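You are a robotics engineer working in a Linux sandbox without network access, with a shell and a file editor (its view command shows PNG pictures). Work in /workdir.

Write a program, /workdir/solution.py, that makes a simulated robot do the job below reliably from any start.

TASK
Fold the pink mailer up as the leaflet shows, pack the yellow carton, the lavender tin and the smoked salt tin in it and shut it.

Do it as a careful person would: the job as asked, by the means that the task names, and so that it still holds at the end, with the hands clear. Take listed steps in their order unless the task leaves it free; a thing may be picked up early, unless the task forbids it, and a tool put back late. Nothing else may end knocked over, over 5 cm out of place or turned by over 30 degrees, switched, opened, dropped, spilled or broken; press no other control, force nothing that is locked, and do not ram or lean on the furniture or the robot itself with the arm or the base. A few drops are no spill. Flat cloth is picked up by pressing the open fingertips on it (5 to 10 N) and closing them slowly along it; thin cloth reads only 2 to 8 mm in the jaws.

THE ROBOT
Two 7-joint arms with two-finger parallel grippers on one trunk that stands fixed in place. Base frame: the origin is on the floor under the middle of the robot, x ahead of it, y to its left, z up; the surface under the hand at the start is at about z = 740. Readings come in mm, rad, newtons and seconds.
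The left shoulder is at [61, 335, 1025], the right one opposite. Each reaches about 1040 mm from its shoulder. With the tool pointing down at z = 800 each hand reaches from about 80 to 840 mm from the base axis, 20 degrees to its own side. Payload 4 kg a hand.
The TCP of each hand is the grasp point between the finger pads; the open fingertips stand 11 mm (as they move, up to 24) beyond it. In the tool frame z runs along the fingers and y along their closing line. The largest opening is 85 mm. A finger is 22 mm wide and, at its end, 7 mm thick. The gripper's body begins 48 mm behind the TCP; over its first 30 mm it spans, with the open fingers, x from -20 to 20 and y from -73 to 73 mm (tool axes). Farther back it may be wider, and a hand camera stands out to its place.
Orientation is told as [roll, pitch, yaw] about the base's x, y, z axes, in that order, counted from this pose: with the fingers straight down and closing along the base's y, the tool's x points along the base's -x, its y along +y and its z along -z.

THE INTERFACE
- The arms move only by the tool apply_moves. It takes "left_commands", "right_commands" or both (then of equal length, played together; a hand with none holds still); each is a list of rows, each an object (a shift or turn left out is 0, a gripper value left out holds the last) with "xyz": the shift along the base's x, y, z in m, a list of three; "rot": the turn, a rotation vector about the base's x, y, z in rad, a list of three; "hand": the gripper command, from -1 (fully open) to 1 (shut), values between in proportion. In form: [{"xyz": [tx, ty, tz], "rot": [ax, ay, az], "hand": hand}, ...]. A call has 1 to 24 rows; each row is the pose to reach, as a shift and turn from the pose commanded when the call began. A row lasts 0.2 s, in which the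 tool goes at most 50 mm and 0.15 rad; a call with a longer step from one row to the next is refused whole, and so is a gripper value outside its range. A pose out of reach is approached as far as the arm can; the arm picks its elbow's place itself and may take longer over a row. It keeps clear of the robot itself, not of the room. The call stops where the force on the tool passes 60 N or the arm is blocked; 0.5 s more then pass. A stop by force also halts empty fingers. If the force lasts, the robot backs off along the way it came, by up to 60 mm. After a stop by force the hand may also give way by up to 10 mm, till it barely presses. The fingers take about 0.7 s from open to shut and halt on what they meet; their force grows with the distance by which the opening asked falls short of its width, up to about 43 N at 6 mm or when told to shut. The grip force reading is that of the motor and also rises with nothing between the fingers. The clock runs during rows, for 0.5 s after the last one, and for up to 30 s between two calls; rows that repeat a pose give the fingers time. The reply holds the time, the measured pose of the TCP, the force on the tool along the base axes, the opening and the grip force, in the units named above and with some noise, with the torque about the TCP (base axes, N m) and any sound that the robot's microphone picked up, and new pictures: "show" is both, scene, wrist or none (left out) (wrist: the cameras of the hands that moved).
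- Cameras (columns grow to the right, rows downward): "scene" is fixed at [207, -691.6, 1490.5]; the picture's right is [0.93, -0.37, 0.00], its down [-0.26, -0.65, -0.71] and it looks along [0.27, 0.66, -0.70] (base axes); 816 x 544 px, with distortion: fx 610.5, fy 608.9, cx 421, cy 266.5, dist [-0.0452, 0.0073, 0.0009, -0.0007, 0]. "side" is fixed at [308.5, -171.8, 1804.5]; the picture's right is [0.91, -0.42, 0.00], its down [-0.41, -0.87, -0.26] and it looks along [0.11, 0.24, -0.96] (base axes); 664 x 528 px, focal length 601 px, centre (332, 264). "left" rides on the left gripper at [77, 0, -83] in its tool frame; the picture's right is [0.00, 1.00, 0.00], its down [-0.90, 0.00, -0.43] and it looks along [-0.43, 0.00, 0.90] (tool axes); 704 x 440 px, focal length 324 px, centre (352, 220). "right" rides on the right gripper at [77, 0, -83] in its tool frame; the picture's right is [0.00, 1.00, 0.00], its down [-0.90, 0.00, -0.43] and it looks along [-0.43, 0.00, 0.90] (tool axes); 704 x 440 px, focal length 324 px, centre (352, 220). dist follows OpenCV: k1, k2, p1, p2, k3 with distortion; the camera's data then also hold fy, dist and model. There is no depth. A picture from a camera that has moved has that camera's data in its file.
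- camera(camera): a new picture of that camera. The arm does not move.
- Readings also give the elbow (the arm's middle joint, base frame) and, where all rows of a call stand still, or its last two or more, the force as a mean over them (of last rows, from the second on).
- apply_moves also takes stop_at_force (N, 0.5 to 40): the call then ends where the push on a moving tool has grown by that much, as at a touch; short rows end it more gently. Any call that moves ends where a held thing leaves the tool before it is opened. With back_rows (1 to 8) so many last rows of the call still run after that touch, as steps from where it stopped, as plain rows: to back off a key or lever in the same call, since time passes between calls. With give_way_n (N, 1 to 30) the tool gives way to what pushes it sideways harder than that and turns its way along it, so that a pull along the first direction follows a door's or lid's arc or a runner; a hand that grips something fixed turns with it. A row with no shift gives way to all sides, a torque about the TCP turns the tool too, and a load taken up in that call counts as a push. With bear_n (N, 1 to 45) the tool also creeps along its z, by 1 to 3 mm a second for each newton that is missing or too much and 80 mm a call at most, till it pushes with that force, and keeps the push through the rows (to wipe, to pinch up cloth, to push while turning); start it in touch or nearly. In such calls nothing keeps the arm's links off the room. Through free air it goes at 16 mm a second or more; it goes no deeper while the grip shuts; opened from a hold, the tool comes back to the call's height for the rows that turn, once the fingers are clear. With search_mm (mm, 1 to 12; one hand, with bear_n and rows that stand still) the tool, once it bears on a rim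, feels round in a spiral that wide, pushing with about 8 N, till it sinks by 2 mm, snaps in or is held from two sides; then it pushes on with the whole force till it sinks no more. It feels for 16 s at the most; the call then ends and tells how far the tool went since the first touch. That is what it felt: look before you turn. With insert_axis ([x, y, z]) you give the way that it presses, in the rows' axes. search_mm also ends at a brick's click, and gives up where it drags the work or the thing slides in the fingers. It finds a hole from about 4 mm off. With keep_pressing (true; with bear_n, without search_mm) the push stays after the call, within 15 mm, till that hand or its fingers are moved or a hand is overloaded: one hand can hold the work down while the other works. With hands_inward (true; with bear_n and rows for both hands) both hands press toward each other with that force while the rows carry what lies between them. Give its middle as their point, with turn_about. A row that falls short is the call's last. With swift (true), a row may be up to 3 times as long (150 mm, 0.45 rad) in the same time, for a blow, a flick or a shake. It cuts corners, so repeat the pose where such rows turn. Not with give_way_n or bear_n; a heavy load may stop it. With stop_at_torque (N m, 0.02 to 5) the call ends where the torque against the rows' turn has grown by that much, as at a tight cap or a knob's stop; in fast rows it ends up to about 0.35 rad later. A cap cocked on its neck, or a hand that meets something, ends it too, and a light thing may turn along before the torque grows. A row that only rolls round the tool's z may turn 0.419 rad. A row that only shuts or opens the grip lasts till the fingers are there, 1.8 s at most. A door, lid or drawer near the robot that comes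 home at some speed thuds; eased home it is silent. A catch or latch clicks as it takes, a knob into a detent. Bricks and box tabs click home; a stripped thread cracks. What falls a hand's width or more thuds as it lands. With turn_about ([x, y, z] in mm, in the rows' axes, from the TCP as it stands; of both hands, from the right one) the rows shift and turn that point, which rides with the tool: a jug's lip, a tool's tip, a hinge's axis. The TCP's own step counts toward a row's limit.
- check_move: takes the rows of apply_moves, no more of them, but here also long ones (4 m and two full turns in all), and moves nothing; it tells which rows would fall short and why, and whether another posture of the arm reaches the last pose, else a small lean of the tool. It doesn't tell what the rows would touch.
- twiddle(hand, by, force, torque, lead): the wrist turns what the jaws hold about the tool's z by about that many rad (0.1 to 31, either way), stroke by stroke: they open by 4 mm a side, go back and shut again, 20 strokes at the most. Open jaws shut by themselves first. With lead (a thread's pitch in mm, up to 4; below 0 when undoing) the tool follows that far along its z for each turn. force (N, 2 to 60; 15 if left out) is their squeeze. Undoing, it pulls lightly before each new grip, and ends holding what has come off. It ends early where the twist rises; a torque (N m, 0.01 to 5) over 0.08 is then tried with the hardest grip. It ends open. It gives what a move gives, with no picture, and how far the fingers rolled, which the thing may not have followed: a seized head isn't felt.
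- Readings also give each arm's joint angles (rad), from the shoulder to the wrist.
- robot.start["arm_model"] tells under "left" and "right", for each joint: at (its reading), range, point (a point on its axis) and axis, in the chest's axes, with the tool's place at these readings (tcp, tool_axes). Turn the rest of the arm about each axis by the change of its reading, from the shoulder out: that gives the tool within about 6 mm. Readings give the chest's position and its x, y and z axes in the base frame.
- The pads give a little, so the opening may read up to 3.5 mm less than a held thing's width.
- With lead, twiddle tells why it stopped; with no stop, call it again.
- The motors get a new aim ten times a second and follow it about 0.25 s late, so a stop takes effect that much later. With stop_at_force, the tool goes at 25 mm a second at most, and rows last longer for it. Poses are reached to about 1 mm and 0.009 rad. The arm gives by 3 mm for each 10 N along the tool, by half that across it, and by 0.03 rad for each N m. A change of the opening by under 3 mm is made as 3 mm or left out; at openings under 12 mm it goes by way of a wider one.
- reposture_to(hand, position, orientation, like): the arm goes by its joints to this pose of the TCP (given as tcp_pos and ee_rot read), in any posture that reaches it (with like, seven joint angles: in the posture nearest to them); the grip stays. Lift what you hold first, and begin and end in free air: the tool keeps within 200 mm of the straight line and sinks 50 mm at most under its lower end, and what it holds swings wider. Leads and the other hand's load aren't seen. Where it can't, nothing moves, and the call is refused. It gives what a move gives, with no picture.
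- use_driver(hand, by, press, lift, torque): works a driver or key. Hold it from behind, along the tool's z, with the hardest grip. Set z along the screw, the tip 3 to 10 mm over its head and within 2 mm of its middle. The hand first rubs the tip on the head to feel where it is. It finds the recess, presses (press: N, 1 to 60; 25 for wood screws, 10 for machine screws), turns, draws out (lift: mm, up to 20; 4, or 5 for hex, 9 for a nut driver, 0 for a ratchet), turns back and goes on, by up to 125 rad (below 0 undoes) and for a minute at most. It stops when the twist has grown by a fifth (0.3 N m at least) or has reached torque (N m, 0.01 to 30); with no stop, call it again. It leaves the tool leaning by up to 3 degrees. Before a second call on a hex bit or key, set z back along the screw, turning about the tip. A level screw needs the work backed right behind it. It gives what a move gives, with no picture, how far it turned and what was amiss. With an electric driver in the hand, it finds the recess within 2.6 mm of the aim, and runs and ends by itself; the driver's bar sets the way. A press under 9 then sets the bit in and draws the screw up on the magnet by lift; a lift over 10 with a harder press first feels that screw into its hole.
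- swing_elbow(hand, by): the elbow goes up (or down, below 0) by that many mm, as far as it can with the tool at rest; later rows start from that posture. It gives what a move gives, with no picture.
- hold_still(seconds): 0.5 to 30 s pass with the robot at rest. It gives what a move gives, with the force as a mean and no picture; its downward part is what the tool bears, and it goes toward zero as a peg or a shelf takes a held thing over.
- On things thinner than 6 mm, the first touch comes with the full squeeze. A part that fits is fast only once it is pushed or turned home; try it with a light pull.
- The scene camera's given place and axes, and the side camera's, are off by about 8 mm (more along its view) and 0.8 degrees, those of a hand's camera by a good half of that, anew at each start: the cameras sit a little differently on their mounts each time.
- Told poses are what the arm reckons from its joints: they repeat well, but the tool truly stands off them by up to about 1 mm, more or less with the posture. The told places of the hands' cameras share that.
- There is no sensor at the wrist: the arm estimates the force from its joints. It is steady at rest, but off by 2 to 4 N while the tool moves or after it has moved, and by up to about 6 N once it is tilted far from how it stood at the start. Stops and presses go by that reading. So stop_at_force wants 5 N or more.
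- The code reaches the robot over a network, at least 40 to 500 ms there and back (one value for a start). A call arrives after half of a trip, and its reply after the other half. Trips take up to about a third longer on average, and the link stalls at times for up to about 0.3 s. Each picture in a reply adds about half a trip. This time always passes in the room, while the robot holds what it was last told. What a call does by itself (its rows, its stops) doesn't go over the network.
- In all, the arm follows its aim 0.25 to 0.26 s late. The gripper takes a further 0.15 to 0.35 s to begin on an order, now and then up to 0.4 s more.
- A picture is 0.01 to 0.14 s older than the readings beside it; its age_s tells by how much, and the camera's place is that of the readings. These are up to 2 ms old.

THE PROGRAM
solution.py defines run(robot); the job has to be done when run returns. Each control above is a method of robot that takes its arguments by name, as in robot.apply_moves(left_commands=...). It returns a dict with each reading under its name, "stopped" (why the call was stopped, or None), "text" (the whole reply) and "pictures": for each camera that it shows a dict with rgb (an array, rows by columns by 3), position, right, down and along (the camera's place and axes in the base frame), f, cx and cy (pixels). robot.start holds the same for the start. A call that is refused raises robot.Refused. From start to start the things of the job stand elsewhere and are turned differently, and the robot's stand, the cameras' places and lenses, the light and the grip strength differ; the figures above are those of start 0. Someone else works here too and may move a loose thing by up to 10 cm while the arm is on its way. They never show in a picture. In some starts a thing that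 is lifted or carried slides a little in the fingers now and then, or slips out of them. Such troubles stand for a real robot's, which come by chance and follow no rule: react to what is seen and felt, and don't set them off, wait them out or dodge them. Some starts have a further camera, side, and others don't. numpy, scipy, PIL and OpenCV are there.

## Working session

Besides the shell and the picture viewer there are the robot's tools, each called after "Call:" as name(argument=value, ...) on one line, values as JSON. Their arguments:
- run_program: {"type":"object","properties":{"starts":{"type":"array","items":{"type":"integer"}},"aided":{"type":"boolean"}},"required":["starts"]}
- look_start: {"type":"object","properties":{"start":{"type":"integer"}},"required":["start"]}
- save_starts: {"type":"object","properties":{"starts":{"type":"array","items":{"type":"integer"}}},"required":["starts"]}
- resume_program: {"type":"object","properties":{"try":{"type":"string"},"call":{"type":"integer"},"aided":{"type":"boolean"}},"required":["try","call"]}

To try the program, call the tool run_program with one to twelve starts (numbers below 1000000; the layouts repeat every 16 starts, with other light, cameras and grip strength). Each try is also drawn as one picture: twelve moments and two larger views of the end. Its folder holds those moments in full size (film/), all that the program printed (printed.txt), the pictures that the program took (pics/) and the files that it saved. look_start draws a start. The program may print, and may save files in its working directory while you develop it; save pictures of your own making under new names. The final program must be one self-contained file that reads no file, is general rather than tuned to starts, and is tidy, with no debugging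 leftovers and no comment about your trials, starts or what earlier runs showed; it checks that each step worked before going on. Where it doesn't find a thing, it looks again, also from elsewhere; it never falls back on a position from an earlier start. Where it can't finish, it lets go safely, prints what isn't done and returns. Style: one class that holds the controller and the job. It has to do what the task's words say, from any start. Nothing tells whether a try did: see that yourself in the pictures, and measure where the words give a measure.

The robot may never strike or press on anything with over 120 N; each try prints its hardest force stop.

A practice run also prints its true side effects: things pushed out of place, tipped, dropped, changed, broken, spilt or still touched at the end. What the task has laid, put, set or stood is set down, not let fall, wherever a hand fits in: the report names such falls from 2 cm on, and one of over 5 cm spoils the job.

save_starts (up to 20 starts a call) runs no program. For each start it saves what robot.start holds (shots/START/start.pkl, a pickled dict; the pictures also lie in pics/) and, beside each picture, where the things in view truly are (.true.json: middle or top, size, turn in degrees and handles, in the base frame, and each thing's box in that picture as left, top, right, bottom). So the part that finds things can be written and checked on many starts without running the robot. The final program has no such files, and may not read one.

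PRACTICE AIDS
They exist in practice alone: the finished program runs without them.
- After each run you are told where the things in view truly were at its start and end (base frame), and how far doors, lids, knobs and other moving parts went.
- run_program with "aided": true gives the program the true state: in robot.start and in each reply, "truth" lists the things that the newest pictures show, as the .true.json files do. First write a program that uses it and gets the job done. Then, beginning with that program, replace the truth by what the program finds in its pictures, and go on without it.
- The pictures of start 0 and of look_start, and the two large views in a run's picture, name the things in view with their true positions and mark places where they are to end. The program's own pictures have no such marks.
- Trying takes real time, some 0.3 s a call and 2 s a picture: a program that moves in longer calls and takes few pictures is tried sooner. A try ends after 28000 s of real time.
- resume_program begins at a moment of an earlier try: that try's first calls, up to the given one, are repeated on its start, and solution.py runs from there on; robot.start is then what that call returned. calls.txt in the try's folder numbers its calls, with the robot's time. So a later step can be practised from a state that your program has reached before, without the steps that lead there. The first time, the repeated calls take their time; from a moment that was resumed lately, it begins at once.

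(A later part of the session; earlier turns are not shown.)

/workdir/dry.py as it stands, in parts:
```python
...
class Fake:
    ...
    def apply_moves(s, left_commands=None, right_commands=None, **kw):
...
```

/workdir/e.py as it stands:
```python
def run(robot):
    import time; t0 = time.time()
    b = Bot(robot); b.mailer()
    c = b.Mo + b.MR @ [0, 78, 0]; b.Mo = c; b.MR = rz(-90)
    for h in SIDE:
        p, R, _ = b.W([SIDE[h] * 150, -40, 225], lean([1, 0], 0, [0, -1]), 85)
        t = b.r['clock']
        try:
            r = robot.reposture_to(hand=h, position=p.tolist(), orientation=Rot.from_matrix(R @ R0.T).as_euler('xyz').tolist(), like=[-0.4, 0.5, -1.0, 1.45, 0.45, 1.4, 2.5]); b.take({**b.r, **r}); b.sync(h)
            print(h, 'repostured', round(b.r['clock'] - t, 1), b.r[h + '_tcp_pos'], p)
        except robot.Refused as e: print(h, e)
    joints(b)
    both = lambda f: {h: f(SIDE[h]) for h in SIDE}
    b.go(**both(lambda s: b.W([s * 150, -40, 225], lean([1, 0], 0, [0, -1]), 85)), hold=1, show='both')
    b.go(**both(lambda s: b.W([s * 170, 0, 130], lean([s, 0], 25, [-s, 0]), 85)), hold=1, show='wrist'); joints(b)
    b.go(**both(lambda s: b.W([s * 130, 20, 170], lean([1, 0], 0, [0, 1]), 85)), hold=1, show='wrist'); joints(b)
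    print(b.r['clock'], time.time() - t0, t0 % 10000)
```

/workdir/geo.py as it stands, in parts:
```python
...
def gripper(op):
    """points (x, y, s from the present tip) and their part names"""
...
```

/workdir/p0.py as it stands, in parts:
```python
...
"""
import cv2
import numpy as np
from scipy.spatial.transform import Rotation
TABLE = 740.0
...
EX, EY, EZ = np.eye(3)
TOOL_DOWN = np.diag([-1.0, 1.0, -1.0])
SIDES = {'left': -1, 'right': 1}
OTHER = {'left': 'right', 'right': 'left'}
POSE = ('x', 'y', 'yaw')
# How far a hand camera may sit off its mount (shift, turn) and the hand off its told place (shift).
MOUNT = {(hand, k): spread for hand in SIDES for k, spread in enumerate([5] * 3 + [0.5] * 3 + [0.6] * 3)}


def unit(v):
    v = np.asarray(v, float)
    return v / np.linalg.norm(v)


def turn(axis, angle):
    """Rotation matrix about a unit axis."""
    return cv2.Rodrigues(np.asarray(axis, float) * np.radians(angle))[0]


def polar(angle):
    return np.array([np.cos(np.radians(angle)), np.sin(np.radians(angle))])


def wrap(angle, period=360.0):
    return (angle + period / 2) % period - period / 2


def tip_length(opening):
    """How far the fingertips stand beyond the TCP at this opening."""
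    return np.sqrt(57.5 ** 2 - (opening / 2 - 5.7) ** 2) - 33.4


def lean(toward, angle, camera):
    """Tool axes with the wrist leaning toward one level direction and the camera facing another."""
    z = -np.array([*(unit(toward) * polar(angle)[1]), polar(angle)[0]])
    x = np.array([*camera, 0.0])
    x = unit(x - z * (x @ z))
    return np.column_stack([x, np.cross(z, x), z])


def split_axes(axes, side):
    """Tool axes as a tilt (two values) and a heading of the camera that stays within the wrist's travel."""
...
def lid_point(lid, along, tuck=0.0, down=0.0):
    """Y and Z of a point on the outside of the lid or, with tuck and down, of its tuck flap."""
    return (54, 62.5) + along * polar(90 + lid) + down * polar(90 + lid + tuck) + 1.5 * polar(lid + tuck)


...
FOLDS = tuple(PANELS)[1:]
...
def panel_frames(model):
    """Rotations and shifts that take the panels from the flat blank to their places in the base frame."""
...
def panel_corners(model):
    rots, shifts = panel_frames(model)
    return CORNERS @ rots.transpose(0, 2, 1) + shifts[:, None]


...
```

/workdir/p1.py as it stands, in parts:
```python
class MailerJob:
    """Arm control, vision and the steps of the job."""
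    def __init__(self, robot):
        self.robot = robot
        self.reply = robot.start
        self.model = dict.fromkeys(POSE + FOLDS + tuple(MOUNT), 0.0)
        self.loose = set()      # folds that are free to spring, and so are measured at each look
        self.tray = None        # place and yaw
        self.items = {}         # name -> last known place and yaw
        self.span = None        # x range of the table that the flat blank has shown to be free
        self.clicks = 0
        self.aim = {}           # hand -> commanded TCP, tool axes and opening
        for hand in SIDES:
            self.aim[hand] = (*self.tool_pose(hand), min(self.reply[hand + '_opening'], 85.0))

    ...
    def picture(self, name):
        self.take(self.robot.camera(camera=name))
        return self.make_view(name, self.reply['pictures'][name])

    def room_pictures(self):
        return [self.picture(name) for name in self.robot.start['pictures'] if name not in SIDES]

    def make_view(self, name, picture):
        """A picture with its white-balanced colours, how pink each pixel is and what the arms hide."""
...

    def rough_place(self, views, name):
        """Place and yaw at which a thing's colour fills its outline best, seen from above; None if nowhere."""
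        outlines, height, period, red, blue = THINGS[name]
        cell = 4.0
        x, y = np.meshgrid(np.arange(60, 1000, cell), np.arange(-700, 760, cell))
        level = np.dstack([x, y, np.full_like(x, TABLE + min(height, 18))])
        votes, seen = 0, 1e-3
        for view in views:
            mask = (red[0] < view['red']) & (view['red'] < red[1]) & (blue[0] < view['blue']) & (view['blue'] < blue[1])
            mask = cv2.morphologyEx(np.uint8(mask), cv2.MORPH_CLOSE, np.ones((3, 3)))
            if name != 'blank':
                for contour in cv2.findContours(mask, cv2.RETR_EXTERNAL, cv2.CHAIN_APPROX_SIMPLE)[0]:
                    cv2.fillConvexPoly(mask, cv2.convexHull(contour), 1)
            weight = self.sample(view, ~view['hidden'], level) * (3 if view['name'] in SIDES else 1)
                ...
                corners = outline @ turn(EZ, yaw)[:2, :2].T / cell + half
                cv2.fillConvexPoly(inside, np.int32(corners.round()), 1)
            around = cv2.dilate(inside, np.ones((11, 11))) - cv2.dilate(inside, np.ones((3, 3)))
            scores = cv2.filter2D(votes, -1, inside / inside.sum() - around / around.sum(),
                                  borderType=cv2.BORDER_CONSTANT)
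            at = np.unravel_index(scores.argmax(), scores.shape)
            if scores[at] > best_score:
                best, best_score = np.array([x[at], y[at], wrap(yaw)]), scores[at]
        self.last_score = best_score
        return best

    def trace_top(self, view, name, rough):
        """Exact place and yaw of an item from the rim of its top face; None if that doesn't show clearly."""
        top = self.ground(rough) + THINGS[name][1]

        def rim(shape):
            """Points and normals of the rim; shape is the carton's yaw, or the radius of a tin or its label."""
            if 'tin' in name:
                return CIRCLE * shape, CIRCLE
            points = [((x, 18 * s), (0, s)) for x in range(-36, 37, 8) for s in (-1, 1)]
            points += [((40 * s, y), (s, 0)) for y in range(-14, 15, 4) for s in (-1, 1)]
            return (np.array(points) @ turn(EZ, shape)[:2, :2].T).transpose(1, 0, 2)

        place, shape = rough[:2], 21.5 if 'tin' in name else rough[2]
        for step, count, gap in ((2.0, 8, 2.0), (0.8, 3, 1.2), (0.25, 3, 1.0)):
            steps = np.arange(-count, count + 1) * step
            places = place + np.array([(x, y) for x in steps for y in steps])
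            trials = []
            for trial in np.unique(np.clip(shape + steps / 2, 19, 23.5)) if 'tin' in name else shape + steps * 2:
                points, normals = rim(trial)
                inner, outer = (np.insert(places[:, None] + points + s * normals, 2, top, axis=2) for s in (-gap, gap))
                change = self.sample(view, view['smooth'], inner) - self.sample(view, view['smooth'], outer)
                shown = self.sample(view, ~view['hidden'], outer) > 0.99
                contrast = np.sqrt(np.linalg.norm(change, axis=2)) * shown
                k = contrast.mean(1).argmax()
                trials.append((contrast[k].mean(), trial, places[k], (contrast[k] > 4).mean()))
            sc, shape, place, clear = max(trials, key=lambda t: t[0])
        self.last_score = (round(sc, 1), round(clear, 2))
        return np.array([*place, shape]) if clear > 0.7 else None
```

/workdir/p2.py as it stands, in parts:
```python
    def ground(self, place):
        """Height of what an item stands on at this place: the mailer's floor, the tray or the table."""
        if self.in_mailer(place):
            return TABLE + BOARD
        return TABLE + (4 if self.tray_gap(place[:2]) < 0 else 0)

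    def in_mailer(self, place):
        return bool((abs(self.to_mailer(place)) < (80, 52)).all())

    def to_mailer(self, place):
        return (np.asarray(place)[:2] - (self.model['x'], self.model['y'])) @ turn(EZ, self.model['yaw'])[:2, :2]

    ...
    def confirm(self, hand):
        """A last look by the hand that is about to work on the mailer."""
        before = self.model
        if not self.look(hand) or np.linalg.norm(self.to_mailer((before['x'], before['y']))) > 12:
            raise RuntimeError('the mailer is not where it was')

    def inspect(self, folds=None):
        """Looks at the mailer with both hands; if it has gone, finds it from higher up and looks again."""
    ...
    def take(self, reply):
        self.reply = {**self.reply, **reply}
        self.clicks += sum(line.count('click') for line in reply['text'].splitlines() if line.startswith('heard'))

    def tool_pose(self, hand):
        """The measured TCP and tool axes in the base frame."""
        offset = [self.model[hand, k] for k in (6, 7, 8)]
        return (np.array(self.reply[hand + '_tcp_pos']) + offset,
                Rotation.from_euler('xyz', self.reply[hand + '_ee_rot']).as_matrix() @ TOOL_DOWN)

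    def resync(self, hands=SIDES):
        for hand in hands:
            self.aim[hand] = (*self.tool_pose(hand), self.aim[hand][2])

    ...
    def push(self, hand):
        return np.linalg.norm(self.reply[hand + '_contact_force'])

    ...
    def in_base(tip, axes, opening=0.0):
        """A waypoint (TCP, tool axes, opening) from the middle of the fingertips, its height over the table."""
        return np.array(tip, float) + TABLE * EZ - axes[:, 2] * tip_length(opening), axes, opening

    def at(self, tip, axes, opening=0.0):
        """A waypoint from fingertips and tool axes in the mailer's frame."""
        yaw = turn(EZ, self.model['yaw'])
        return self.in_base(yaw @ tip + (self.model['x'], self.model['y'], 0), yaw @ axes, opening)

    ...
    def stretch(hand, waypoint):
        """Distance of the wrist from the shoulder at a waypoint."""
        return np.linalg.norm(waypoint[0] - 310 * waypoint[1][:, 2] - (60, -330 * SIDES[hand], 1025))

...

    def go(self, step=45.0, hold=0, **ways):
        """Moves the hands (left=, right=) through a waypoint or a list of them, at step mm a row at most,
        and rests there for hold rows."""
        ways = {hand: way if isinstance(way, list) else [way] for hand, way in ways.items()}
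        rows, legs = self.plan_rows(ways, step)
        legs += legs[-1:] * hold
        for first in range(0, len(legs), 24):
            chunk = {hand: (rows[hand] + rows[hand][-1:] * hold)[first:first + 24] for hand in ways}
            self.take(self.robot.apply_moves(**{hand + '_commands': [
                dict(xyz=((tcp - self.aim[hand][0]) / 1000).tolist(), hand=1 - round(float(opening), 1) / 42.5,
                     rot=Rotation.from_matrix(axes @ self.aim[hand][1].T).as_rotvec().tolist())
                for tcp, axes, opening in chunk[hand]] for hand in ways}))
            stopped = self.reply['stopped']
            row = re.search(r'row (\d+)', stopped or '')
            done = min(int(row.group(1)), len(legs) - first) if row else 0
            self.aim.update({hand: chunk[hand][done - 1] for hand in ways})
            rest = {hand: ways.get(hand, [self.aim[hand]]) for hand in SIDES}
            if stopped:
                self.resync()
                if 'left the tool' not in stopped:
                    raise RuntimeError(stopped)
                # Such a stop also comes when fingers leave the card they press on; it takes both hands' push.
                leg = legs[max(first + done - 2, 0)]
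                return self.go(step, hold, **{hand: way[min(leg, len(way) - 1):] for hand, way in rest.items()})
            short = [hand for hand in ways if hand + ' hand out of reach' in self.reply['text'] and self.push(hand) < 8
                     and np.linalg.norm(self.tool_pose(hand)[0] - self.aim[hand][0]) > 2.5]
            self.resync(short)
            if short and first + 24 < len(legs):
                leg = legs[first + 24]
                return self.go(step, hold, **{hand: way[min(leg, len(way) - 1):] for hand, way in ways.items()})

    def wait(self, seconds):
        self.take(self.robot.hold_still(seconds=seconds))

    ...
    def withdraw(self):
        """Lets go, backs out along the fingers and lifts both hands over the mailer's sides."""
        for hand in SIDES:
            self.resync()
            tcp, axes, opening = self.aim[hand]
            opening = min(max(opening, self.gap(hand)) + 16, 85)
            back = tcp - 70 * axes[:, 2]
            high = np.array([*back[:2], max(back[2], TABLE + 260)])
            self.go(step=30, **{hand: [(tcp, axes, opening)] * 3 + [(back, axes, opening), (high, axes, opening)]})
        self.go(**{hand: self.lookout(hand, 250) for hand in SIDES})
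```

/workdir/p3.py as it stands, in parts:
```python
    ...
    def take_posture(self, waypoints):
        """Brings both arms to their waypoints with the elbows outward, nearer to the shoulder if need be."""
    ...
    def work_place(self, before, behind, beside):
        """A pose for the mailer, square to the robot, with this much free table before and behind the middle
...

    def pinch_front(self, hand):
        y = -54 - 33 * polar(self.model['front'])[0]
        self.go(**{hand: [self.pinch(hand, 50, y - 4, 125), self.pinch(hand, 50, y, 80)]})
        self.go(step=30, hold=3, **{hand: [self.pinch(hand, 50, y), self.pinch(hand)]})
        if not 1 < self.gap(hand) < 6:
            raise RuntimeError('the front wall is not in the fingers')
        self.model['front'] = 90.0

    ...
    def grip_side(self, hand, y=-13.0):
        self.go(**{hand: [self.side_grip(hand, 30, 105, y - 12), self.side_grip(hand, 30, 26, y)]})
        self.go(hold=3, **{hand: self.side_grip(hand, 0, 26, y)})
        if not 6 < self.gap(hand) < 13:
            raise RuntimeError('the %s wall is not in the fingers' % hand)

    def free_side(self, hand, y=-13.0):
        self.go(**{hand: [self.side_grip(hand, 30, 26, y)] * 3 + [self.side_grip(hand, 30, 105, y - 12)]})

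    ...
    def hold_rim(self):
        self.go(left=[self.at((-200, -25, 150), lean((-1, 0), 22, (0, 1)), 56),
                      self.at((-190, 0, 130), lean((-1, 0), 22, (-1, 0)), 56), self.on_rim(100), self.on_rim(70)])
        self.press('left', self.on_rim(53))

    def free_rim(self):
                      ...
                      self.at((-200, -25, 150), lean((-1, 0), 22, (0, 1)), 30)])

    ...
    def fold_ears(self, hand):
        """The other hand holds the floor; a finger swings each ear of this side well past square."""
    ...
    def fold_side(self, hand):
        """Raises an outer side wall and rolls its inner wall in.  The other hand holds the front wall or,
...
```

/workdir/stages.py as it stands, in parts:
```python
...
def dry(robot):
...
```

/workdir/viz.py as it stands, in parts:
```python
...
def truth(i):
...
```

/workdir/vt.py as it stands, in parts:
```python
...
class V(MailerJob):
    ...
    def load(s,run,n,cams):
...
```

```bash
cd /workdir; rm -f dry.py late.py lib.py stages.py e.py
python3 - <<'E'
import re
s=open('p0.py').read()
s=s.replace("import cv2\nimport numpy","import re\n\nimport cv2\nimport numpy")
s=s.replace("POSE = ('x', 'y', 'yaw')\n","POSE = ('x', 'y', 'yaw')\nITEMS = ('yellow carton', 'lavender tin', 'smoked salt tin')\nEAR_FOLDED = 72.0\n")
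open('p0.py','w').write(s)
s=open('p1.py').read()
s=s.replace("""        self.reply = robot.start
""","""        self.reply = robot.start
        self.room_cameras = [name for name in robot.start['pictures'] if name not in SIDES]
""")
s=s.replace("for name in self.robot.start['pictures'] if name not in SIDES]\n\n    def make_view","for name in self.room_cameras]\n\n    def make_view")
s=s.replace("""        self.tray = None        # place and yaw
""","""        self.locked = set()     # side walls that have clicked home
        self.load = None        # the item in the right hand
        self.tray = None        # place and yaw
""")
s=s.replace('''    def rough_place(self, views, name):
        """Place and yaw at which a thing's colour fills its outline best, seen from above; None if nowhere."""''','''    def rough_place(self, views, name, near=None):
        """Place and yaw at which a thing's colour fills its outline best, seen from above, on the whole table
        or near a place; None if nowhere."""''')
s=s.replace("""        x, y = np.meshgrid(np.arange(60, 1000, cell), np.arange(-700, 760, cell))
""","""        low, high = ((60, -700), (1000, 760)) if near is None else (near[:2] - 220, near[:2] + 220)
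        x, y = np.meshgrid(np.arange(low[0], high[0], cell), np.arange(low[1], high[1], cell))
""")
s=s.replace("        self.last_score = best_score\n","").replace("        self.last_score = (round(sc, 1), round(clear, 2))\n","").replace("sc, shape, place, clear","_, shape, place, clear")
open('p1.py','w').write(s)
s=open('p2.py').read()
s=s.replace('''    def go(self, step=45.0, hold=0, **ways):
        """Moves the hands (left=, right=) through a waypoint or a list of them, at step mm a row at most,
        and rests there for hold rows."""''','''    def go(self, step=45.0, hold=0, feel=None, **ways):
        """Moves the hands (left=, right=) through a waypoint or a list of them, at step mm a row at most,
        and rests there for hold rows.  With feel, meeting that force on the way is an error."""''')
s=s.replace("""            self.take(self.robot.apply_moves(**{hand + '_commands': [""","""            options = dict(stop_at_force=feel) if feel else {}
            self.take(self.robot.apply_moves(**options, **{hand + '_commands': [""")
s=s.replace("""                if 'left the tool' not in stopped:
""","""                if self.load or 'left the tool' not in stopped:
""")
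s=s.replace("return self.go(step, hold, **","return self.go(step, hold, feel, **")
open('p2.py','w').write(s)
E
cat > p4.py <<'E'

    # ---------------------------------------------------------------- packing

    def grasp_axes(self, name):
        """Tool axes for an item: upright across the carton's ends, or leaning so that a tin can go in by the lid."""
        place = self.items[name]
        if 'carton' in name:
            return lean((1, 0), 0, polar(wrap(place[2] - 15, 180) + 105))

        def cost(heading):
            axes = lean(polar(heading), 21, polar(heading))
            reach = self.stretch('right', self.in_base((*place[:2], 16), axes, 62))
            fingers = place[:2] + np.outer((-38, 38), axes[:2, 1])
            room = min(np.linalg.norm(fingers - self.items[other][:2], axis=1).min() for other in ITEMS if other != name)
            return abs(heading - 180) / 10 + max(280 - reach, reach - 705, 0) + 3 * max(42 - room, 0)

        heading = min(range(20, 211, 10), key=cost)
        return lean(polar(heading), 21, polar(heading))

    def spot_item(self, name):
        """Measures an item in a new picture of the right hand; False if it doesn't show clearly."""
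        view = self.picture('right')
        rough = self.rough_place([view], name, self.items[name])
        if rough is None:
            return False
        place = self.trace_top(view, name, rough)
        self.items[name] = rough if place is None else place
        return place is not None

    def search_item(self, name):
        """Looks for an item from higher up, round its last place and the tray, and with the room's cameras."""
        for x, y in (self.items[name][:2], self.tray[:2], self.tray[:2] + (-100, 150), self.tray[:2] - (100, 150)):
            self.go(right=self.in_base((np.clip(x, 380, 600), y, 270), TOOL_DOWN, 62), hold=1)
            place = self.rough_place([self.picture('right')] + self.room_pictures(), name, np.array([x, y]))
            if place is not None:
                self.items[name] = place
                return
        raise RuntimeError('the %s was not found' % name)

    def pick(self, name):
        """Comes down on an item, measuring it again at each height, and grips it.  Gives the height of the
        fingertips over the item's bottom, or None if the item is in the mailer already."""
        wide, narrow, held, height = (85, 72, 76, 9) if 'carton' in name else (62, 40, 43, 12)
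        z, axes = 110, self.grasp_axes(name)
        for _ in range(10):
            aimed = self.items[name]
            if self.in_mailer(aimed):
                return None
            self.go(right=self.in_base((*aimed[:2], z), axes, wide), hold=1)
            seen = self.spot_item(name)
            moved = np.linalg.norm(self.items[name][:2] - aimed[:2])
            if seen and z < 50 and moved < 6 and (self.grasp_axes(name)[:, 1] @ axes[:, 1]) ** 2 > 0.97:
                break
            if not seen and moved < 6:
                self.search_item(name)
            z, axes = 42 if seen and moved < 30 else 110, self.grasp_axes(name)
        else:
            raise RuntimeError('the %s cannot be made out' % name)
        axes = self.grasp_axes(name) if 'carton' in name else axes
        (x, y, _), z = self.items[name], max(self.ground(self.items[name]) - TABLE + height, 13)
        self.go(right=self.in_base((x, y, 38), axes, wide))
        self.go(right=self.in_base((x, y, z), axes, wide), step=10, feel=12)
        self.go(right=self.in_base((x, y, z), axes, narrow), hold=3)
        if self.gap('right') < held:
            raise RuntimeError('the %s is not in the fingers' % name)
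        self.load = name
        height = z - (self.ground(self.items[name]) - TABLE)
        self.go(right=self.in_base((x, y, height + 34), axes, narrow), step=15)
        return height

    def pack(self, name):
        """Sets the carton down along the front wall and the tins behind it, the first one to the left."""
        height = self.pick(name)
        if height is None:
            return
        carton, first = 'carton' in name, name == ITEMS[1]
        x, y = (0, -24) if carton else (-18 if first else 21, 23)
        axes = lean((0, -1), 0 if carton else 21, (0, -1))
        grip, gap, free = self.aim['right'][2], self.gap('right'), 85 if carton else 52

        def spot(x, y, z, opening=grip):
            return self.at((x, y, height + z), axes, opening)

        over = min(y, 0)
        self.go(right=[spot(180, -24, 34), spot(150, -24, 76), spot(x, over, 76)], step=35)
        if self.gap('right') < gap - 3:
            raise RuntimeError('the %s slipped out of the fingers' % name)
        self.go(right=[spot(x, y - 2 + 4 * carton, 38), spot(x, y, 14)], step=20)
        self.go(right=spot(x, y, 2.5), step=6, hold=1)
        self.load, self.items[name] = None, np.array([*spot(x, y, 0)[0][:2], 0])
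        self.go(right=[spot(x, y, 2.5, free)] * 3 + [spot(x, y, 26, free)], step=25)
        if first:
            way = (10, 26), (32, 26), (32, 26), (32, 1), (-2, 1), (-2, 1), (10, 28)
            self.go(right=[spot(x, y, z, 14) for x, z in way], step=15)
        self.go(right=spot(10, over, 90, free))

    def packed(self, name):
        """Whether the item is seen to stand on the mailer's floor."""
        if not self.in_mailer(self.items[name]):
            return False
        self.go(right=self.at((40, -60, 120), lean((0, -1), 15, (0, -1)), 85), hold=1)
        return self.spot_item(name) and self.in_mailer(self.items[name])

    # ---------------------------------------------------------------- wings, tuck flap and lid

    def by_lid(self, hand, x, before, along, opening):
        """The waypoint, from the side, with the front fingertip this far before the standing lid and along it."""
        s, tilt = SIDES[hand], turn(EX, self.lid_angle())
        return self.at((0, 54, 62.5) + tilt @ (s * x, opening / 2 - before, along),
                       tilt @ lean((s, 0), 70, (-s, 0)), opening)

    def lid_angle(self):
        """How far the lid leans forward from upright."""
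        return self.model['back'] - 90 + self.model['lid']

    def fold_wing(self, hand):
        """Swings a wing round with one open finger and pinches it flat on the lid, so that it springs back
        to square.  The other hand holds its own side wall."""
        def swing(angle):
            x, before = 36 * polar(angle)
            return self.by_lid(hand, 77.5 + x, before, 52, 54)

        s, name = SIDES[hand], hand + ' wing'
        if hand == 'left':
            self.grip_side('right', -25)
        else:
            self.hold_rim()
        self.confirm(hand)
        shutting = [self.by_lid(hand, x, before, 52, opening) for x, before, opening in ((50, 24, 44), (43, 12, 22))]
        self.go(**{hand: [self.by_lid(hand, 175, -27, 85, 54), self.by_lid(hand, 105, -27, 52, 54)]})
        self.go(hold=2, **{hand: [swing(a) for a in range(-30, 121, 15)] + shutting + [self.by_lid(hand, 42, 8, 52, 13)]})
        if self.model[name] > 60:
            self.wait(3)
        self.go(step=25, **{hand: shutting[::-1] + [swing(a) for a in (120, 105, 90, 75)] + [
            self.by_lid(hand, 130, 25, 65, 54), self.by_lid(hand, 175, 25, 90, 54)]})
        self.model[name] = 89.0
        if hand == 'left':
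            self.free_side('right', -25)
        else:
            self.free_rim()

    def fold_tuck(self):
        """The right hand holds the lid by its flat wing; a left finger bends the tuck flap well past square."""
        axes = lean((-1, 0), 10, (-1, 0))

        def finger(angle, radius=36.0):
            z, y = radius * polar(angle)
            return self.at((0, 54 - y, 166.5 + z), axes)

        self.go(right=[self.by_lid('right', 165, 18, 85, 36), self.by_lid('right', 64, 18, 58, 36)],
                left=[self.at((-190, 60, 240), lean((-1, 0), 20, (0.3, 1))), self.at((-150, 85, 250), axes),
                      self.at((-40, 85, 250), axes)])
        self.model['lid'] -= self.lid_angle()
        self.go(right=self.by_lid('right', 64, 0, 58, 0), hold=3)
        if not 1 < self.gap('right') < 9:
            raise RuntimeError('the lid is not in the fingers')
        self.go(left=[self.at((0, 85, 240), axes), finger(-45, 44)] + [finger(a) for a in range(-22, 119, 20)], step=25, hold=2)
        self.go(left=[finger(a) for a in (100, 80, 60, 40)] + [self.at((-20, 20, 225), axes), self.at((-170, 0, 225), axes)], step=35)
        self.model['tuck'] = 64.0
        self.go(right=[self.by_lid('right', 64, 18, 58, 36)] * 3 + [self.by_lid('right', 175, 18, 85, 54)])

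    def shut_lid(self):
        """One finger leads the lid down while the other bends the tuck flap in behind the front wall."""
        def jaws(back, front):
            y, z = front - back
            fingers = unit((0, -z, y))
            return self.at((35, *(back + front) / 2), np.column_stack([-EX, np.cross(fingers, -EX), fingers]),
                           min(np.hypot(y, z), 85))

        def behind(point, opening=85.0):
            return jaws(point, point - (opening, 0))

        self.hold_rim()
        self.confirm('right')
        start = min(self.lid_angle(), 45)
        rest = lid_point(start, 82 - start * 0.27)
        self.go(right=[self.at((150, 20, 225), lean((1, 0), 25, (-1, 0)), 85), behind(np.array([rest[0] + 12, 225]))])
        way = [lid_point(a, 82 - a * 0.27) for a in np.linspace(start, 52, 6)]
        self.go(right=[behind(point) for point in [rest + (12, 0)] + way], step=25, hold=1)
        self.go(right=[jaws(lid_point(52, 68), lid_point(52, 104, 114, 24) - (gap, 0)) for gap in range(40, -1, -8)], hold=3)
        self.go(right=[jaws(lid_point(a, 68), lid_point(a, 104, 114, 24)) for a in (58, 64, 70, 76)], hold=1)
        self.go(right=behind(lid_point(80, 68), 58), hold=2)
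        self.go(right=[behind(lid_point(a, 68), 58) for a in (85, 90, 94, 98)], hold=2)
        self.go(right=[behind(lid_point(90, 68) + (0, z), 58) for z in (5, 25, 90)])
        self.model.update(lid=90.0, tuck=90.0)
        self.free_rim()

    # ---------------------------------------------------------------- the job

    def attempt(self, what, action, done, folds=None, tries=3):
        """Does a step and looks at the result, till done() holds; folds gives the ranges that it may change."""
        for _ in range(tries):
            try:
                action()
            except RuntimeError as error:
                print('%s: %s' % (what, error))
                self.withdraw()
            self.inspect(folds)
            if done():
                return
        raise RuntimeError(what + ' did not work')

    def fold(self, what, action, least, **others):
        """Attempts a step till the folds in least stand at these angles or more."""
        self.attempt(what, action, lambda: all(self.model[name] >= angle for name, angle in least.items()),
                     {**{name: (0, angle + 42) for name, angle in least.items()}, **others})

    def fold_box(self):
        self.fold('raising the front wall', self.raise_front, {'front': 55})
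        self.fold('raising the back wall', self.raise_back, {'back': 28}, front=(30, 100))
        self.fold('setting the back wall', self.set_back, {'back': 88}, **{side + ' back ear': (-63, 0) for side in SIDES})
        self.fold('setting the front wall', self.set_front, {'front': 82}, **{side + ' front ear': (-63, 0) for side in SIDES})
        for side in ('right', 'left'):
            self.fold('folding the %s ears' % side, lambda: self.fold_ears(side),
                      {side + ' front ear': EAR_FOLDED, side + ' back ear': EAR_FOLDED})
        for side in ('right', 'left'):
            self.attempt('folding the %s wall' % side, lambda: self.fold_side(side),
                         lambda: side in self.locked and self.model[side + ' outer'] > 80, {side + ' outer': (20, 97)})
            self.loose -= {name for name in FOLDS if name.startswith(side) and 'wing' not in name}
            self.model.update({side + part: 90.0 for part in (' outer', ' top', ' inner')})

    def pack_box(self):
        for name in ITEMS:
            self.attempt('packing the ' + name, lambda: self.pack(name), lambda: self.packed(name), tries=4)

    def shut_box(self):
        self.fold('folding the left wing', lambda: self.fold_wing('left'), {'left wing': 82}, lid=(-14, 28))
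        self.fold('folding the tuck flap', self.fold_tuck, {'tuck': 52}, lid=(-14, 28))
        self.fold('folding the right wing', lambda: self.fold_wing('right'), {'right wing': 82}, lid=(-14, 28))
        self.fold('shutting the lid', self.shut_lid, {'lid': 85})

    def run(self):
        steps = [('finding the things', self.survey), ('folding the mailer', self.fold_box),
                 ('packing it', self.pack_box), ('shutting it', self.shut_box)]
        try:
            while steps:
                steps[0][1]()
                steps.pop(0)
            print('The mailer is folded, packed and shut.')
        except (RuntimeError, self.robot.Refused) as error:
            print('Not done: %s (%s).' % (', '.join(name for name, _ in steps), error))
            self.withdraw()


def run(robot):
    MailerJob(robot).run()
E
cat > mk.sh <<'E'
#!/bin/bash
# mk.sh        -> job.py and solution.py (final form)
# mk.sh dev [STOP_AFTER] -> solution.py with logging, state saving and resume
cd /workdir
( cat p0.py; echo; cat p1.py; echo; cat p2.py; echo; cat p3.py p4.py ) > job.py
if [ "$1" = dev ]; then ( cat job.py; echo "STOP_AFTER = '$2'"; cat dev.py ) > solution.py; else cp job.py solution.py; fi
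python3 -c "import ast;ast.parse(open('solution.py').read())"
E
chmod +x mk.sh; tail -c 200 p0.py; ls runs | tail -3; ls runs/043*; head -3 runs/043*/calls.txt; python3 -c "
import viz
T=viz.truth(15)
for k,v in list(T.items())[:40]: print(k,{a:b for a,b in v.items() if a not in('box','name')})" | cut -c1-220 | grep -v "mailer [lr]"
```

```text
80, 36)], 22, 180, (-0.03, 0.33), (-3.0, -0.55)),
    'lavender tin': ([CIRCLE * 23.5], 25, 1, (0.05, 1.2), (0.2, 2.0)),
    'smoked salt tin': ([CIRCLE * 23.5], 25, 1, (-2.0, -0.14), (-1.0, 0.1))}


044_start4
044_start8
044_start9
calls.txt
film
film.png
hist.pkl
pics
printed.txt
solution.py
1 2.7 s apply_moves
2 5.2 s apply_moves
3 6.9 s apply_moves
pink mailer {'centre': [440.0, 183.0, 741.0], 'size': [176.0, 108.0, 3.0], 'yaw': -78.0, 'tilt': 0, 'foot_top_z': [740.0, 743.0]}
yellow carton {'centre': [488.0, -304.0, 755.0], 'size': [80.0, 36.0, 22.0], 'yaw': 7.0, 'tilt': 0, 'foot_top_z': [744.0, 766.0]}
pink mailer inside {'top': [444.0, 184.0, 743.0], 'size': [132.0, 81.0], 'yaw': -78.0}
lavender tin {'centre': [468.0, -146.0, 756.0], 'size': [47.0, 47.0, 25.0], 'yaw': 7.0, 'tilt': 0, 'foot_top_z': [744.0, 769.0]}
smoked salt tin {'centre': [478.0, -225.0, 756.0], 'size': [47.0, 47.0, 25.0], 'yaw': 7.0, 'tilt': 0, 'foot_top_z': [744.0, 769.0]}
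pink mailer back wall {'centre': [523.0, 201.0, 741.0], 'moves': 'turns', 'axis': [0.21, -0.98, 0.0], 'pivot': [493.0, 194.0, 741.0], 'now': -0.0, 'shut_open': [90.0, 0.0]}
orange prep tray {'centre': [478.0, -227.0, 745.0], 'size': [150.0, 260.0, 11.0], 'yaw': 7.0, 'tilt': 0, 'foot_top_z': [740.0, 751.0]}
pink mailer front wall {'centre': [358.0, 166.0, 741.0], 'moves': 'turns', 'axis': [-0.21, 0.98, 0.0], 'pivot': [387.0, 172.0, 741.0], 'now': 0.0, 'shut_open': [90.0, 0.0]}
```

```bash
cd /workdir; python3 - <<'E'
s=open('p2.py').read()
s=s.replace('''        """Lets go, backs out along the fingers and lifts both hands over the mailer's sides."""
''','''        """Puts a held item back, lets go, backs out along the fingers and lifts both hands over the mailer's sides."""
        source, self.load = self.load, None
        self.resync()
        if source and self.gap('right') > source[2] + 3:
            tcp, axes, opening = self.aim['right']
            high = max(tcp[2], TABLE + 110)
            self.go(right=[(np.array([*tcp[:2], high]), axes, opening), (np.array([*source[0][:2], high]), *source[1:]),
                           (source[0] + 15 * EZ, *source[1:])], step=30)
            self.go(right=source, step=6, hold=1)
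''')
open('p2.py','w').write(s)
s=open('p1.py').read()
s=s.replace("self.load = None        # the item in the right hand","self.load = None        # while the right hand carries an item: the waypoint at which it was gripped")
open('p1.py','w').write(s)
s=open('p4.py').read()
s=s.replace("        self.load = name\n","        self.load = self.aim['right']\n")
open('p4.py','w').write(s)
E
cat > dev.py <<'E'
import glob, pickle, time
np.set_printoptions(precision=1, suppress=True, linewidth=200)
NAMES = {'front': 'front wall', 'back': 'back wall', 'lid': 'lid', 'tuck': 'tuck flap', **{'%s %s' % (s, a): '%s %s' % (s, b) for s in SIDES for a, b in (('front ear', 'front ear'), ('back ear', 'back ear'), ('outer', 'outer wall'), ('top', 'wall top'), ('inner', 'inner wall'), ('wing', 'lid wing'))}}
def short(k): return k if ' ' not in k else ''.join(w[0] for w in k.split())
class Stop(Exception): pass
class Dev(MailerJob):
    def __init__(s, robot):
        s.T = {}; s.n = 0; s.skip = None; s.looks = []; s.out = open('log.txt', 'a') if not getattr(robot, 'dry', 0) is True else None
        super().__init__(robot); s.note(robot.start)
        if robot.start['clock'] > 1:
            for f in sorted(glob.glob('/workdir/runs/*/state_*.pkl'))[::-1]:
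                if abs(float(f.split('_')[-1][:-4]) - robot.start['clock']) > 2.5: continue
                d = pickle.load(open(f, 'rb'))
                if all(np.linalg.norm(np.array(d['reply'][h + '_tcp_pos']) - robot.start[h + '_tcp_pos']) < 1.5 for h in SIDES):
                    d.pop('reply'); s.__dict__.update(d); s.n = 0; print('resumed', f, s.skip); break
            else: raise Stop('no state')
    def say(s, *a):
        if s.out: print('[%d %.0fs]' % (s.n, s.reply['clock']), *a, file=s.out, flush=True)
    def note(s, r):
        tr = r.get('truth') or []
        if isinstance(tr, dict): tr = tr.get('things', tr)
        for t in tr: s.T[t['name']] = t
    def take(s, r):
        super().take(r); s.n += 1; s.note(r)
        if r.get('stopped'): s.say('STOP', r['stopped'][:110])
        for l in r['text'].splitlines():
            if l.startswith('heard') or 'out of reach' in l: s.say(l[:130])
    def tip(s, h):
        p, R = s.tool_pose(h); p = p + R[:, 2] * tip_length(min(s.gap(h), 85)); return np.array([*s.to_mailer(p), p[2] - TABLE])
    def go(s, step=45.0, hold=0, feel=None, **ways):
        try: super().go(step, hold, feel, **ways)
        finally: s.say('  go', *['%s %s F%s o%.1f' % (h[0].upper(), s.tip(h), turn(EZ, -s.model['yaw']) @ s.reply[h + '_contact_force'], s.gap(h)) for h in SIDES])
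    def true(s):
        if 'pink mailer' not in s.T: return {}
        m = s.T['pink mailer']; out = dict(x=m['centre'][0], y=m['centre'][1], yaw=m['yaw'])
        out.update({k: s.T['pink mailer ' + n]['now'] for k, n in NAMES.items() if 'pink mailer ' + n in s.T}); return out
    def state(s, m):
        t = s.true(); f = lambda k: '%s=%.0f' % (short(k), m[k]) + ('(%.0f)' % t[k] if k in t and abs(t[k] - m[k]) > (1.5 if k in POSE else 3) else '')
        return ' '.join(f(k) for k in POSE + FOLDS if k in POSE or abs(m[k]) > 0.5 or abs(t.get(k, 0)) > 3)
    def fit_mailer(s, views, model, folds):
        t0 = time.process_time(); m, sup = super().fit_mailer(views, model, folds)
        s.say('LOOK', ''.join(v['name'][0] for v in views), 'sup %.2f cpu %.1f' % (sup, time.process_time() - t0), s.state(m)); s.sup = sup
        s.looks.append(dict(n=s.n, cams=[v['name'] for v in views], model=model, folds=folds, loose=set(s.loose), fit=m, sup=sup, true=s.true(), reply={k: v for k, v in s.reply.items() if k not in ('pictures', 'text', 'truth')}))
        pickle.dump(s.looks, open('looks.pkl', 'wb')); return m, sup
    def spot_item(s, name):
        ok = super().spot_item(name); t = s.T.get(name)
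        s.say('SPOT', name, ok, s.items[name], t and (t['centre'], t['yaw'], t['tilt']))
        s.looks.append(dict(n=s.n, cams=['right'], model=s.model, item=name, place=s.items[name], tray=s.tray, true=t, reply={k: v for k, v in s.reply.items() if k not in ('pictures', 'text', 'truth')}))
        pickle.dump(s.looks, open('looks.pkl', 'wb')); return ok
    def survey(s):
        if s.skip: return
        super().survey(); print('survey %.0fs' % s.reply['clock'], s.state(s.model), 'tray', s.tray); s.say('survey', s.state(s.model), s.items, s.span)
    def attempt(s, what, action, done, folds=None, tries=3):
        if s.skip and s.skip != what: return
        s.skip = what; s.say('=====', what); n0 = s.n; count = [0]
        if s.out: pickle.dump({k: ({a: b for a, b in v.items() if a != 'pictures'} if k == 'reply' else v) for k, v in s.__dict__.items() if k not in ('robot', 'out', 'looks')}, open('state_%.1f.pkl' % s.reply['clock'], 'wb'))
        s.skip = None; before = s.model.copy()
        def counted(): count[0] += 1; action()
        try: super().attempt(what, counted, done, folds, tries)
        finally:
            t = s.true(); keys = [k for k in FOLDS if abs(s.model[k] - before[k]) > 8 or abs(t.get(k, s.model[k]) - s.model[k]) > 8]
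            print('%d-%d %.0fs %s x%d sup %.2f' % (n0, s.n, s.reply['clock'], what.split(' the ')[-1], count[0], getattr(s, 'sup', 0)), *['%s=%.0f' % (short(k), s.model[k]) + ('(%.0f)' % t[k] if k in t else '') for k in keys])
        if STOP_AFTER and STOP_AFTER in what: raise Stop()
def run(robot):
    try: Dev(robot).run()
    except Stop as e: print('stop', e)
E
cat > dry.py <<'E'
"""python3 dry.py START [all]: the job against a perfect robot; prints reach, arm and panel clearances"""
import numpy as np, geo, sys, viz, os
ns={}; exec(open('job.py').read(),ns); globals().update(ns)
np.set_printoptions(precision=0, suppress=True, linewidth=200)
def dist(q, model):
    out={}; rots,shifts=panel_frames(model)
    for i,n in enumerate(PANELS):
        p=(q-shifts[i])@rots[i]; d=(p@PLANES[i,:,:3].T-PLANES[i,:,3]); d2=d[:,:8][:,abs(PLANES[i,:8,2])<.5].max(1); dz=abs(p[:,2]-1.5)-1.5
        out[n]=np.where((d2>0)|(dz>0),np.hypot(np.maximum(d2,0),np.maximum(dz,0)),np.maximum(d2,dz))
    return out
class Fake:
    class Refused(Exception): pass
    def __init__(s,start):
        s.start=dict(start); s.r=dict(start); s.n=0; s.notes={}
        s.pose={h:(np.array(start[h+'_tcp_pos'],float),Rotation.from_euler('xyz',start[h+'_ee_rot']).as_matrix()@TOOL_DOWN) for h in SIDES}; s.op={h:85 for h in SIDES}
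    def reply(s):
        for h,(p,R) in s.pose.items():
            s.r[h+'_tcp_pos']=p.tolist(); s.r[h+'_ee_rot']=Rotation.from_matrix(R@TOOL_DOWN).as_euler('xyz').tolist(); s.r[h+'_contact_force']=[0,0,20]
            f=[x.function for x in __import__('inspect').stack(0)]
            s.r[h+'_opening']=max(s.op[h], 9 if 'grip_side' in f else 3 if 'pinch_front' in f or 'fold_tuck' in f else (80 if s.op[h]>70 else 47) if 'pack' in f else 0)
        s.r.update(text='heard: click',stopped=None,pictures={}); return dict(s.r)
    def hold_still(s,seconds): s.r['clock']+=seconds; return s.reply()
    def reposture_to(s,hand,position,orientation,like):
        s.pose[hand]=(np.array(position),Rotation.from_euler('xyz',orientation).as_matrix()@TOOL_DOWN); return s.reply()
    def apply_moves(s,left_commands=None,right_commands=None,**kw):
        b=s.job; cmds={h:c for h,c in (('left',left_commands),('right',right_commands)) if c}; base=dict(s.pose); n=len(next(iter(cmds.values())))
        st=[x for x in __import__('inspect').stack(0) if x.function not in('apply_moves','go','press','<lambda>')][0]; where='%s:%d'%(st.function,st.lineno); notes=s.notes.setdefault((b.what,where),{})
        for i in range(n):
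            prev=dict(s.pose)
            for h,c in cmds.items():
                s.pose[h]=(base[h][0]+np.array(c[i]['xyz'])*1000,Rotation.from_rotvec(c[i]['rot']).as_matrix()@base[h][1]); s.op[h]=(1-c[i]['hand'])*42.5
                assert -1<=c[i]['hand']<=1 and np.linalg.norm(s.pose[h][0]-prev[h][0])<50 and Rotation.from_matrix(s.pose[h][1]@prev[h][1].T).magnitude()<.15,(where,i)
                d=b.stretch(h,s.pose[h])
                if not 250<d<732: notes.setdefault(h[0]+' REACH',[]).append(d)
                hd=split_axes(s.pose[h][1],SIDES[h])[2]*SIDES[h]
                if not -30<hd<212: notes.setdefault(h[0]+' HEADING',[]).append(hd)
            for h in cmds if PANEL(where,b.what) else ():
                pts,names=geo.gripper(s.op[h]); pts,names=pts[::3],names[::3]
                for f in (1.0,0.5):
                    if f<1 and np.linalg.norm(s.pose[h][0]-prev[h][0])<12: break
                    p=f*s.pose[h][0]+(1-f)*prev[h][0]; R=s.pose[h][1]; q=pts@R.T+p+R[:,2]*tip_length(s.op[h]); ds=dist(q,b.model); ds['table']=q[:,2]-740
                    for pn,d in ds.items():
                        for part in set(names[d<3]):
                            if part in('tip','finger') and pn in('table','floor'): continue
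                            notes.setdefault('%s %s~%s'%(h[0],part,pn if ' ' not in pn else ''.join(w[0] for w in pn.split())),[]).append(d[names==part].min())
            a,c=[s.pose[h][0][None]-np.linspace(-20,310,23)[:,None]*s.pose[h][1][:,2] for h in SIDES]; rad=np.interp(np.linspace(-20,310,23),[-20,20,60,310],[15,30,52,52])
            gap=(np.linalg.norm(a[:,None]-c[None],axis=2)-rad[:,None]-rad[None]).min()
            if gap<6: notes.setdefault('ARMS',[]).append(gap)
        s.r['clock']+=0.2*n+0.9; return s.reply()
class Dry(MailerJob):
    what=''
    def survey(s):
        T=s.T; m=T['pink mailer']; s.model.update(x=m['centre'][0],y=m['centre'][1],yaw=m['yaw']); t=T['orange prep tray'] if 'orange prep tray' in T else [v for k,v in T.items() if 'tray' in k][0]
        s.tray=np.array([*t['centre'][:2],t['yaw']]); s.items={n:np.array([*T[n]['centre'][:2],T[n]['yaw']]) for n in ITEMS}
        c=panel_corners(s.model)[...,0]; s.span=c.min(),c.max(); x,y=np.array([s.model['x'],s.model['y']])+78*polar(s.model['yaw']+90)
        s.take_posture({h:s.in_base((x-40,y-170*k,130),lean((0,-k),25,(0,k)),30) for h,k in SIDES.items()})
        print('span',np.array(s.span),'tray',s.tray,'W',[tuple(round(v) for v in s.work_place(*a).values())[:2] for a in ((60,302,230),(75,190,268),(75,150,268),(75,150,150))])
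    def look(s,*hands,folds=None):
        s.robot.r['clock']+=0.8*len(hands)
        for k in folds or ():
            if 'outer' in k and s.model[k]<25: s.model[k]=40
            if 'ear' in k and folds[k][1]==0: s.model[k]=-40
        return True
    def spot_item(s,name): return True
    def attempt(s,what,*a,**k): s.what=what; super().attempt(what,*a,**k)
ALL=len(sys.argv)>2
PANEL=lambda where,what: ALL or 'raising' in what and where.split(':')[0] in('inspect',)
for i in map(int,sys.argv[1].split(',')):
    r=Fake(viz.start(i)); j=Dry(r); r.job=j; j.T=viz.truth(i); print('== start',i,end=' '); j.run(); print('   time %.0f'%r.r['clock'])
    for (what,where),n in r.notes.items():
        if n: print('  ',what.split(' the ')[-1],where,'; '.join('%s %s'%(k,'%.0f..%.0f'%(min(v),max(v)) if k[2:] in('REACH','HEADING') else '%.0f'%min(v)) for k,v in n.items()))
E
./mk.sh dev; time python3 dry.py 15 all
```

```text
== start 15 span [308. 720.] tray [ 478. -227.    7.] W [(418, 230), (425, 230), (425, 230), (425, 230)]
The mailer is folded, packed and shut.
   time 506
   front wall raise_front:810 r tip~front -1
   front wall raise_front:812 r tip~front -1
   front wall raise_front:814 r tip~front -1
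   back wall pinch_front:739 r tip~front -1; r finger~front -1; r link~front -1
   back wall slide_to:727 r link~rfe -0; r tip~front -1; r finger~front -1; r link~front -1; r finger~rfe 1
   back wall raise_back:842 l tip~back -1; l finger~back -1
   back wall raise_back:843 r tip~front -1; r finger~front -1; r link~front 3
   back wall raise_back:846 l tip~back -1
   back wall raise_back:847 r tip~front -1; r finger~front -1; r link~front -1
   back wall free_front:747 r tip~front 2; r finger~front 2; r link~front 2
   back wall hold_flap:771 r tip~ri -1; r finger~ri -1
   back wall set_back:873 l link~tuck 3; l tip~tuck -1; l finger~tuck -1
   back wall set_back:880 r tip~ri 2
   front wall hold_flap:771 l tip~li -1; l finger~li -1
   front wall set_front:889 r finger~front -1; r tip~front -1
   front wall set_front:893 r tip~front -1; r finger~front -1
   front wall set_front:894 l tip~li 2
   right ears fold_ears:917 r tip~rfe -1; r finger~rfe -1; r tip~rbe -1; r finger~rbe -1
   left ears fold_ears:917 l tip~lfe -1; l finger~lfe -1; l tip~lbe -1; l finger~lbe -1
   right wall pinch_front:739 l tip~front -1; l finger~front -0; l link~front 0
   right wall slide_to:727 l tip~front -1; l finger~front -1; l link~front -1
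   right wall lift_flap:932 l tip~front -1; l finger~front -1; l link~front -1
   right wall lift_flap:934 r tip~ri 1
   right wall lift_flap:935 l tip~front -1; l finger~front -1; l link~front -1
   right wall roll_flap:961 r finger~ri -1; r tip~ri -1
   right wall roll_flap:963 r tip~rfe 1; r tip~rbe 2; r finger~rfe 1; r link~rfe 3
   right wall roll_flap:965 r tip~rfe -1; r finger~rfe -0; r link~rfe 3
   right wall roll_flap:967 r tip~rfe -1; r finger~rfe -0
   right wall roll_flap:968 r conn~tuck 3
   right wall lock_side:973 r conn~tuck 3
   right wall lock_side:975 r tip~rfe -1
   right wall lock_side:979 r conn~tuck 3
   left wall grip_side:757 r tip~rfe -1; r finger~rfe -1; r tip~ro -1; r finger~ro -1; r finger~rt -1; r link~rt 2; r tip~ri -1; r finger~ri -0
   left wall lift_flap:932 r tip~rfe -1; r finger~rfe -1; r tip~ro -1; r finger~ro -1; r finger~rt -1; r link~rt 2; r tip~ri -1; r finger~ri -1
   left wall lift_flap:934 l tip~li 1
   left wall lift_flap:935 r tip~rfe -1; r finger~rfe -1; r tip~ro -1; r finger~ro -1; r finger~rt -1; r link~rt 2; r tip~ri -1; r finger~ri -0
   left wall roll_flap:961 l finger~li -1; l tip~li -1
   left wall roll_flap:963 l tip~lfe 1; l tip~lbe 2; l finger~lfe 1; l link~lfe 3
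   left wall roll_flap:965 l tip~lfe -1; l finger~lfe -0; l link~lfe 3
   left wall roll_flap:967 l tip~lfe -1; l finger~lfe -0
   left wall roll_flap:968 l conn~tuck 3
   left wall lock_side:973 l conn~tuck 3
   left wall lock_side:975 l tip~lfe -1
   left wall lock_side:979 l conn~tuck 3
   left wall slide_to:727 r tip~rfe -1; r finger~rfe -1; r tip~ro -1; r finger~ro -1; r finger~rt -1; r link~rt 2; r tip~ri -1; r finger~ri -0
   yellow carton pack:1094 r conn~tuck -0
   yellow carton pack:1097 r conn~tuck -1; r conn~lid 2
   yellow carton pack:1104 r conn~tuck -1
   yellow carton inspect:500 r conn~tuck -1; r link~tuck -1
   lavender tin pack:1097 r conn~tuck 1; r conn~lid 1
   lavender tin pack:1098 r conn~lid 2
   lavender tin pack:1100 r conn~lid -0; r conn~tuck 2
   lavender tin pack:1103 r conn~lid 0; r conn~tuck 2
   lavender tin inspect:500 r link~tuck 1
   smoked salt tin pack:1097 r conn~tuck 1; r conn~lid 1
   smoked salt tin pack:1098 r conn~lid 2
   smoked salt tin pack:1100 r conn~lid -0; r link~rt 3; r link~ri 2; r conn~tuck 2
   smoked salt tin inspect:500 r link~tuck 1
   left wing grip_side:757 r tip~rfe -1; r finger~rfe -1; r tip~ro -1; r finger~ro -1; r finger~rt -1; r link~rt 2; r tip~ri -1; r finger~ri -0
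   left wing fold_wing:1140 l tip~lw -1; l finger~lw -1; l link~lw -1; l tip~lid 2; l finger~lid 2; l link~lid 2
   left wing fold_wing:1143 l link~lw -1
   tuck flap fold_tuck:1159 l HEADING -90..-33
   tuck flap fold_tuck:1163 r tip~lid -1; r finger~lid -1; r tip~rw 1; r finger~rw -1; r link~rw -1
   tuck flap fold_tuck:1166 l HEADING -90..-90; l tip~tuck -1; l finger~tuck -1; l link~tuck -1
   tuck flap fold_tuck:1167 l HEADING -90..-90; l link~tuck -1
   tuck flap inspect:500 l HEADING -82..-33
   right wing hold_rim:783 l HEADING -90..-33
   right wing hold_rim:785 l HEADING -90..-90; l tip~lfe 0; l tip~lbe 0; l tip~lo -1; l tip~lt -1; l tip~li 0
   right wing fold_wing:1140 r tip~rw -1; r finger~rw -1; r link~rw -1; r tip~lid 2; r finger~lid 2; r link~lid 2
   right wing fold_wing:1143 r link~rw -1
   right wing free_rim:788 l HEADING -90..-33; l tip~lo 1; l tip~lt -0; l tip~li 3
   lid hold_rim:783 l HEADING -90..-33
   lid hold_rim:785 l HEADING -90..-90; l tip~lfe 0; l tip~lbe 0; l tip~lo -1; l tip~lt -1; l tip~li 0
   lid shut_lid:1188 r tip~lid -1; r finger~lid -1; r finger~tuck -1; r link~tuck -1
   lid shut_lid:1189 r link~tuck -1
   lid shut_lid:1190 r link~tuck -1; r tip~front 1
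   lid shut_lid:1191 r tip~front 1; r link~tuck 2
   lid shut_lid:1193 r link~tuck -1; r finger~tuck -0
   lid free_rim:788 l HEADING -90..-33; l tip~lo 1; l tip~lt -0; l tip~li 3
real	0m11.998s
user	0m11.394s
sys	0m0.682s
```

```bash
cd /workdir; python3 - <<'E'
s=open('p4.py').read()
s=s.replace('''        self.go(right=spot(10, over, 90, free))
''','''        self.go(right=[spot(10, over, 80, free), self.at((130, -40, 135), axes, 30)])
''')
s=s.replace('''        if not self.in_mailer(self.items[name]):
            return False
        self.go(right=self.at((40, -60, 120), lean((0, -1), 15, (0, -1)), 85), hold=1)
        return self.spot_item(name) and self.in_mailer(self.items[name])
''','''        return self.spot_item(name) and self.in_mailer(self.items[name])
''')
open('p4.py','w').write(s)
s=open('dry.py').read()
s=s.replace("        return True\n    def spot","        if s.locked: s.model['back']=89\n        return True\n    def spot")
s=s.replace("if not -30<hd<212","if not -95<hd<212")
open('dry.py','w').write(s)
E
./mk.sh dev; python3 dry.py 0,1,2,3,4,5,6,7,8,9,10,11,12,13,14,15 | grep -v "^The mailer\|   time" | cut -c1-170
```

```text
== start 0 span [222. 640.] tray [ 467. -294.  172.] W [(338, 230), (425, 230), (425, 230), (425, 230)]
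== start 1 span [325. 724.] tray [ 673. -215.  111.] W [(422, 230), (425, 230), (425, 230), (425, 230)]
== start 2 span [184. 608.] tray [ 389. -144.   20.] W [(306, 230), (418, 272), (425, 269), (425, 230)]
== start 3 span [291. 695.] tray [ 417. -205.  102.] W [(393, 230), (425, 230), (425, 230), (425, 230)]
== start 4 Traceback (most recent call last):
  File "/workdir/dry.py", line 70, in <module>
    r=Fake(viz.start(i)); j=Dry(r); r.job=j; j.T=viz.truth(i); print('== start',i,end=' '); j.run(); print('   time %.0f'%r.r['clock'])
                                                                                            ~~~~~^^
  File "<string>", line 1243, in run
  File "/workdir/dry.py", line 53, in survey
    T=s.T; m=T['pink mailer']; s.model.update(x=m['centre'][0],y=m['centre'][1],yaw=m['yaw']); t=T['orange prep tray'] if 'orange prep tray' in T else [v for k,v in T.items() if 'tray' in k][0]
                                                                                                                                                       ~~~~~~~~~~~~~~~~~~~~~~~~~~~~~~~~~~~~~~~^^^
IndexError: list index out of range
```

```bash
cd /workdir; python3 - <<'E'
import viz,numpy as np
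for i in range(16):
    T=viz.truth(i); print(i,[(k[:6],v['centre'][:2],v['yaw']) for k,v in T.items() if 'mailer' not in k])
E
```

```text
Traceback (most recent call last):
  File "<stdin>", line 3, in <module>
KeyError: 'yaw'
```

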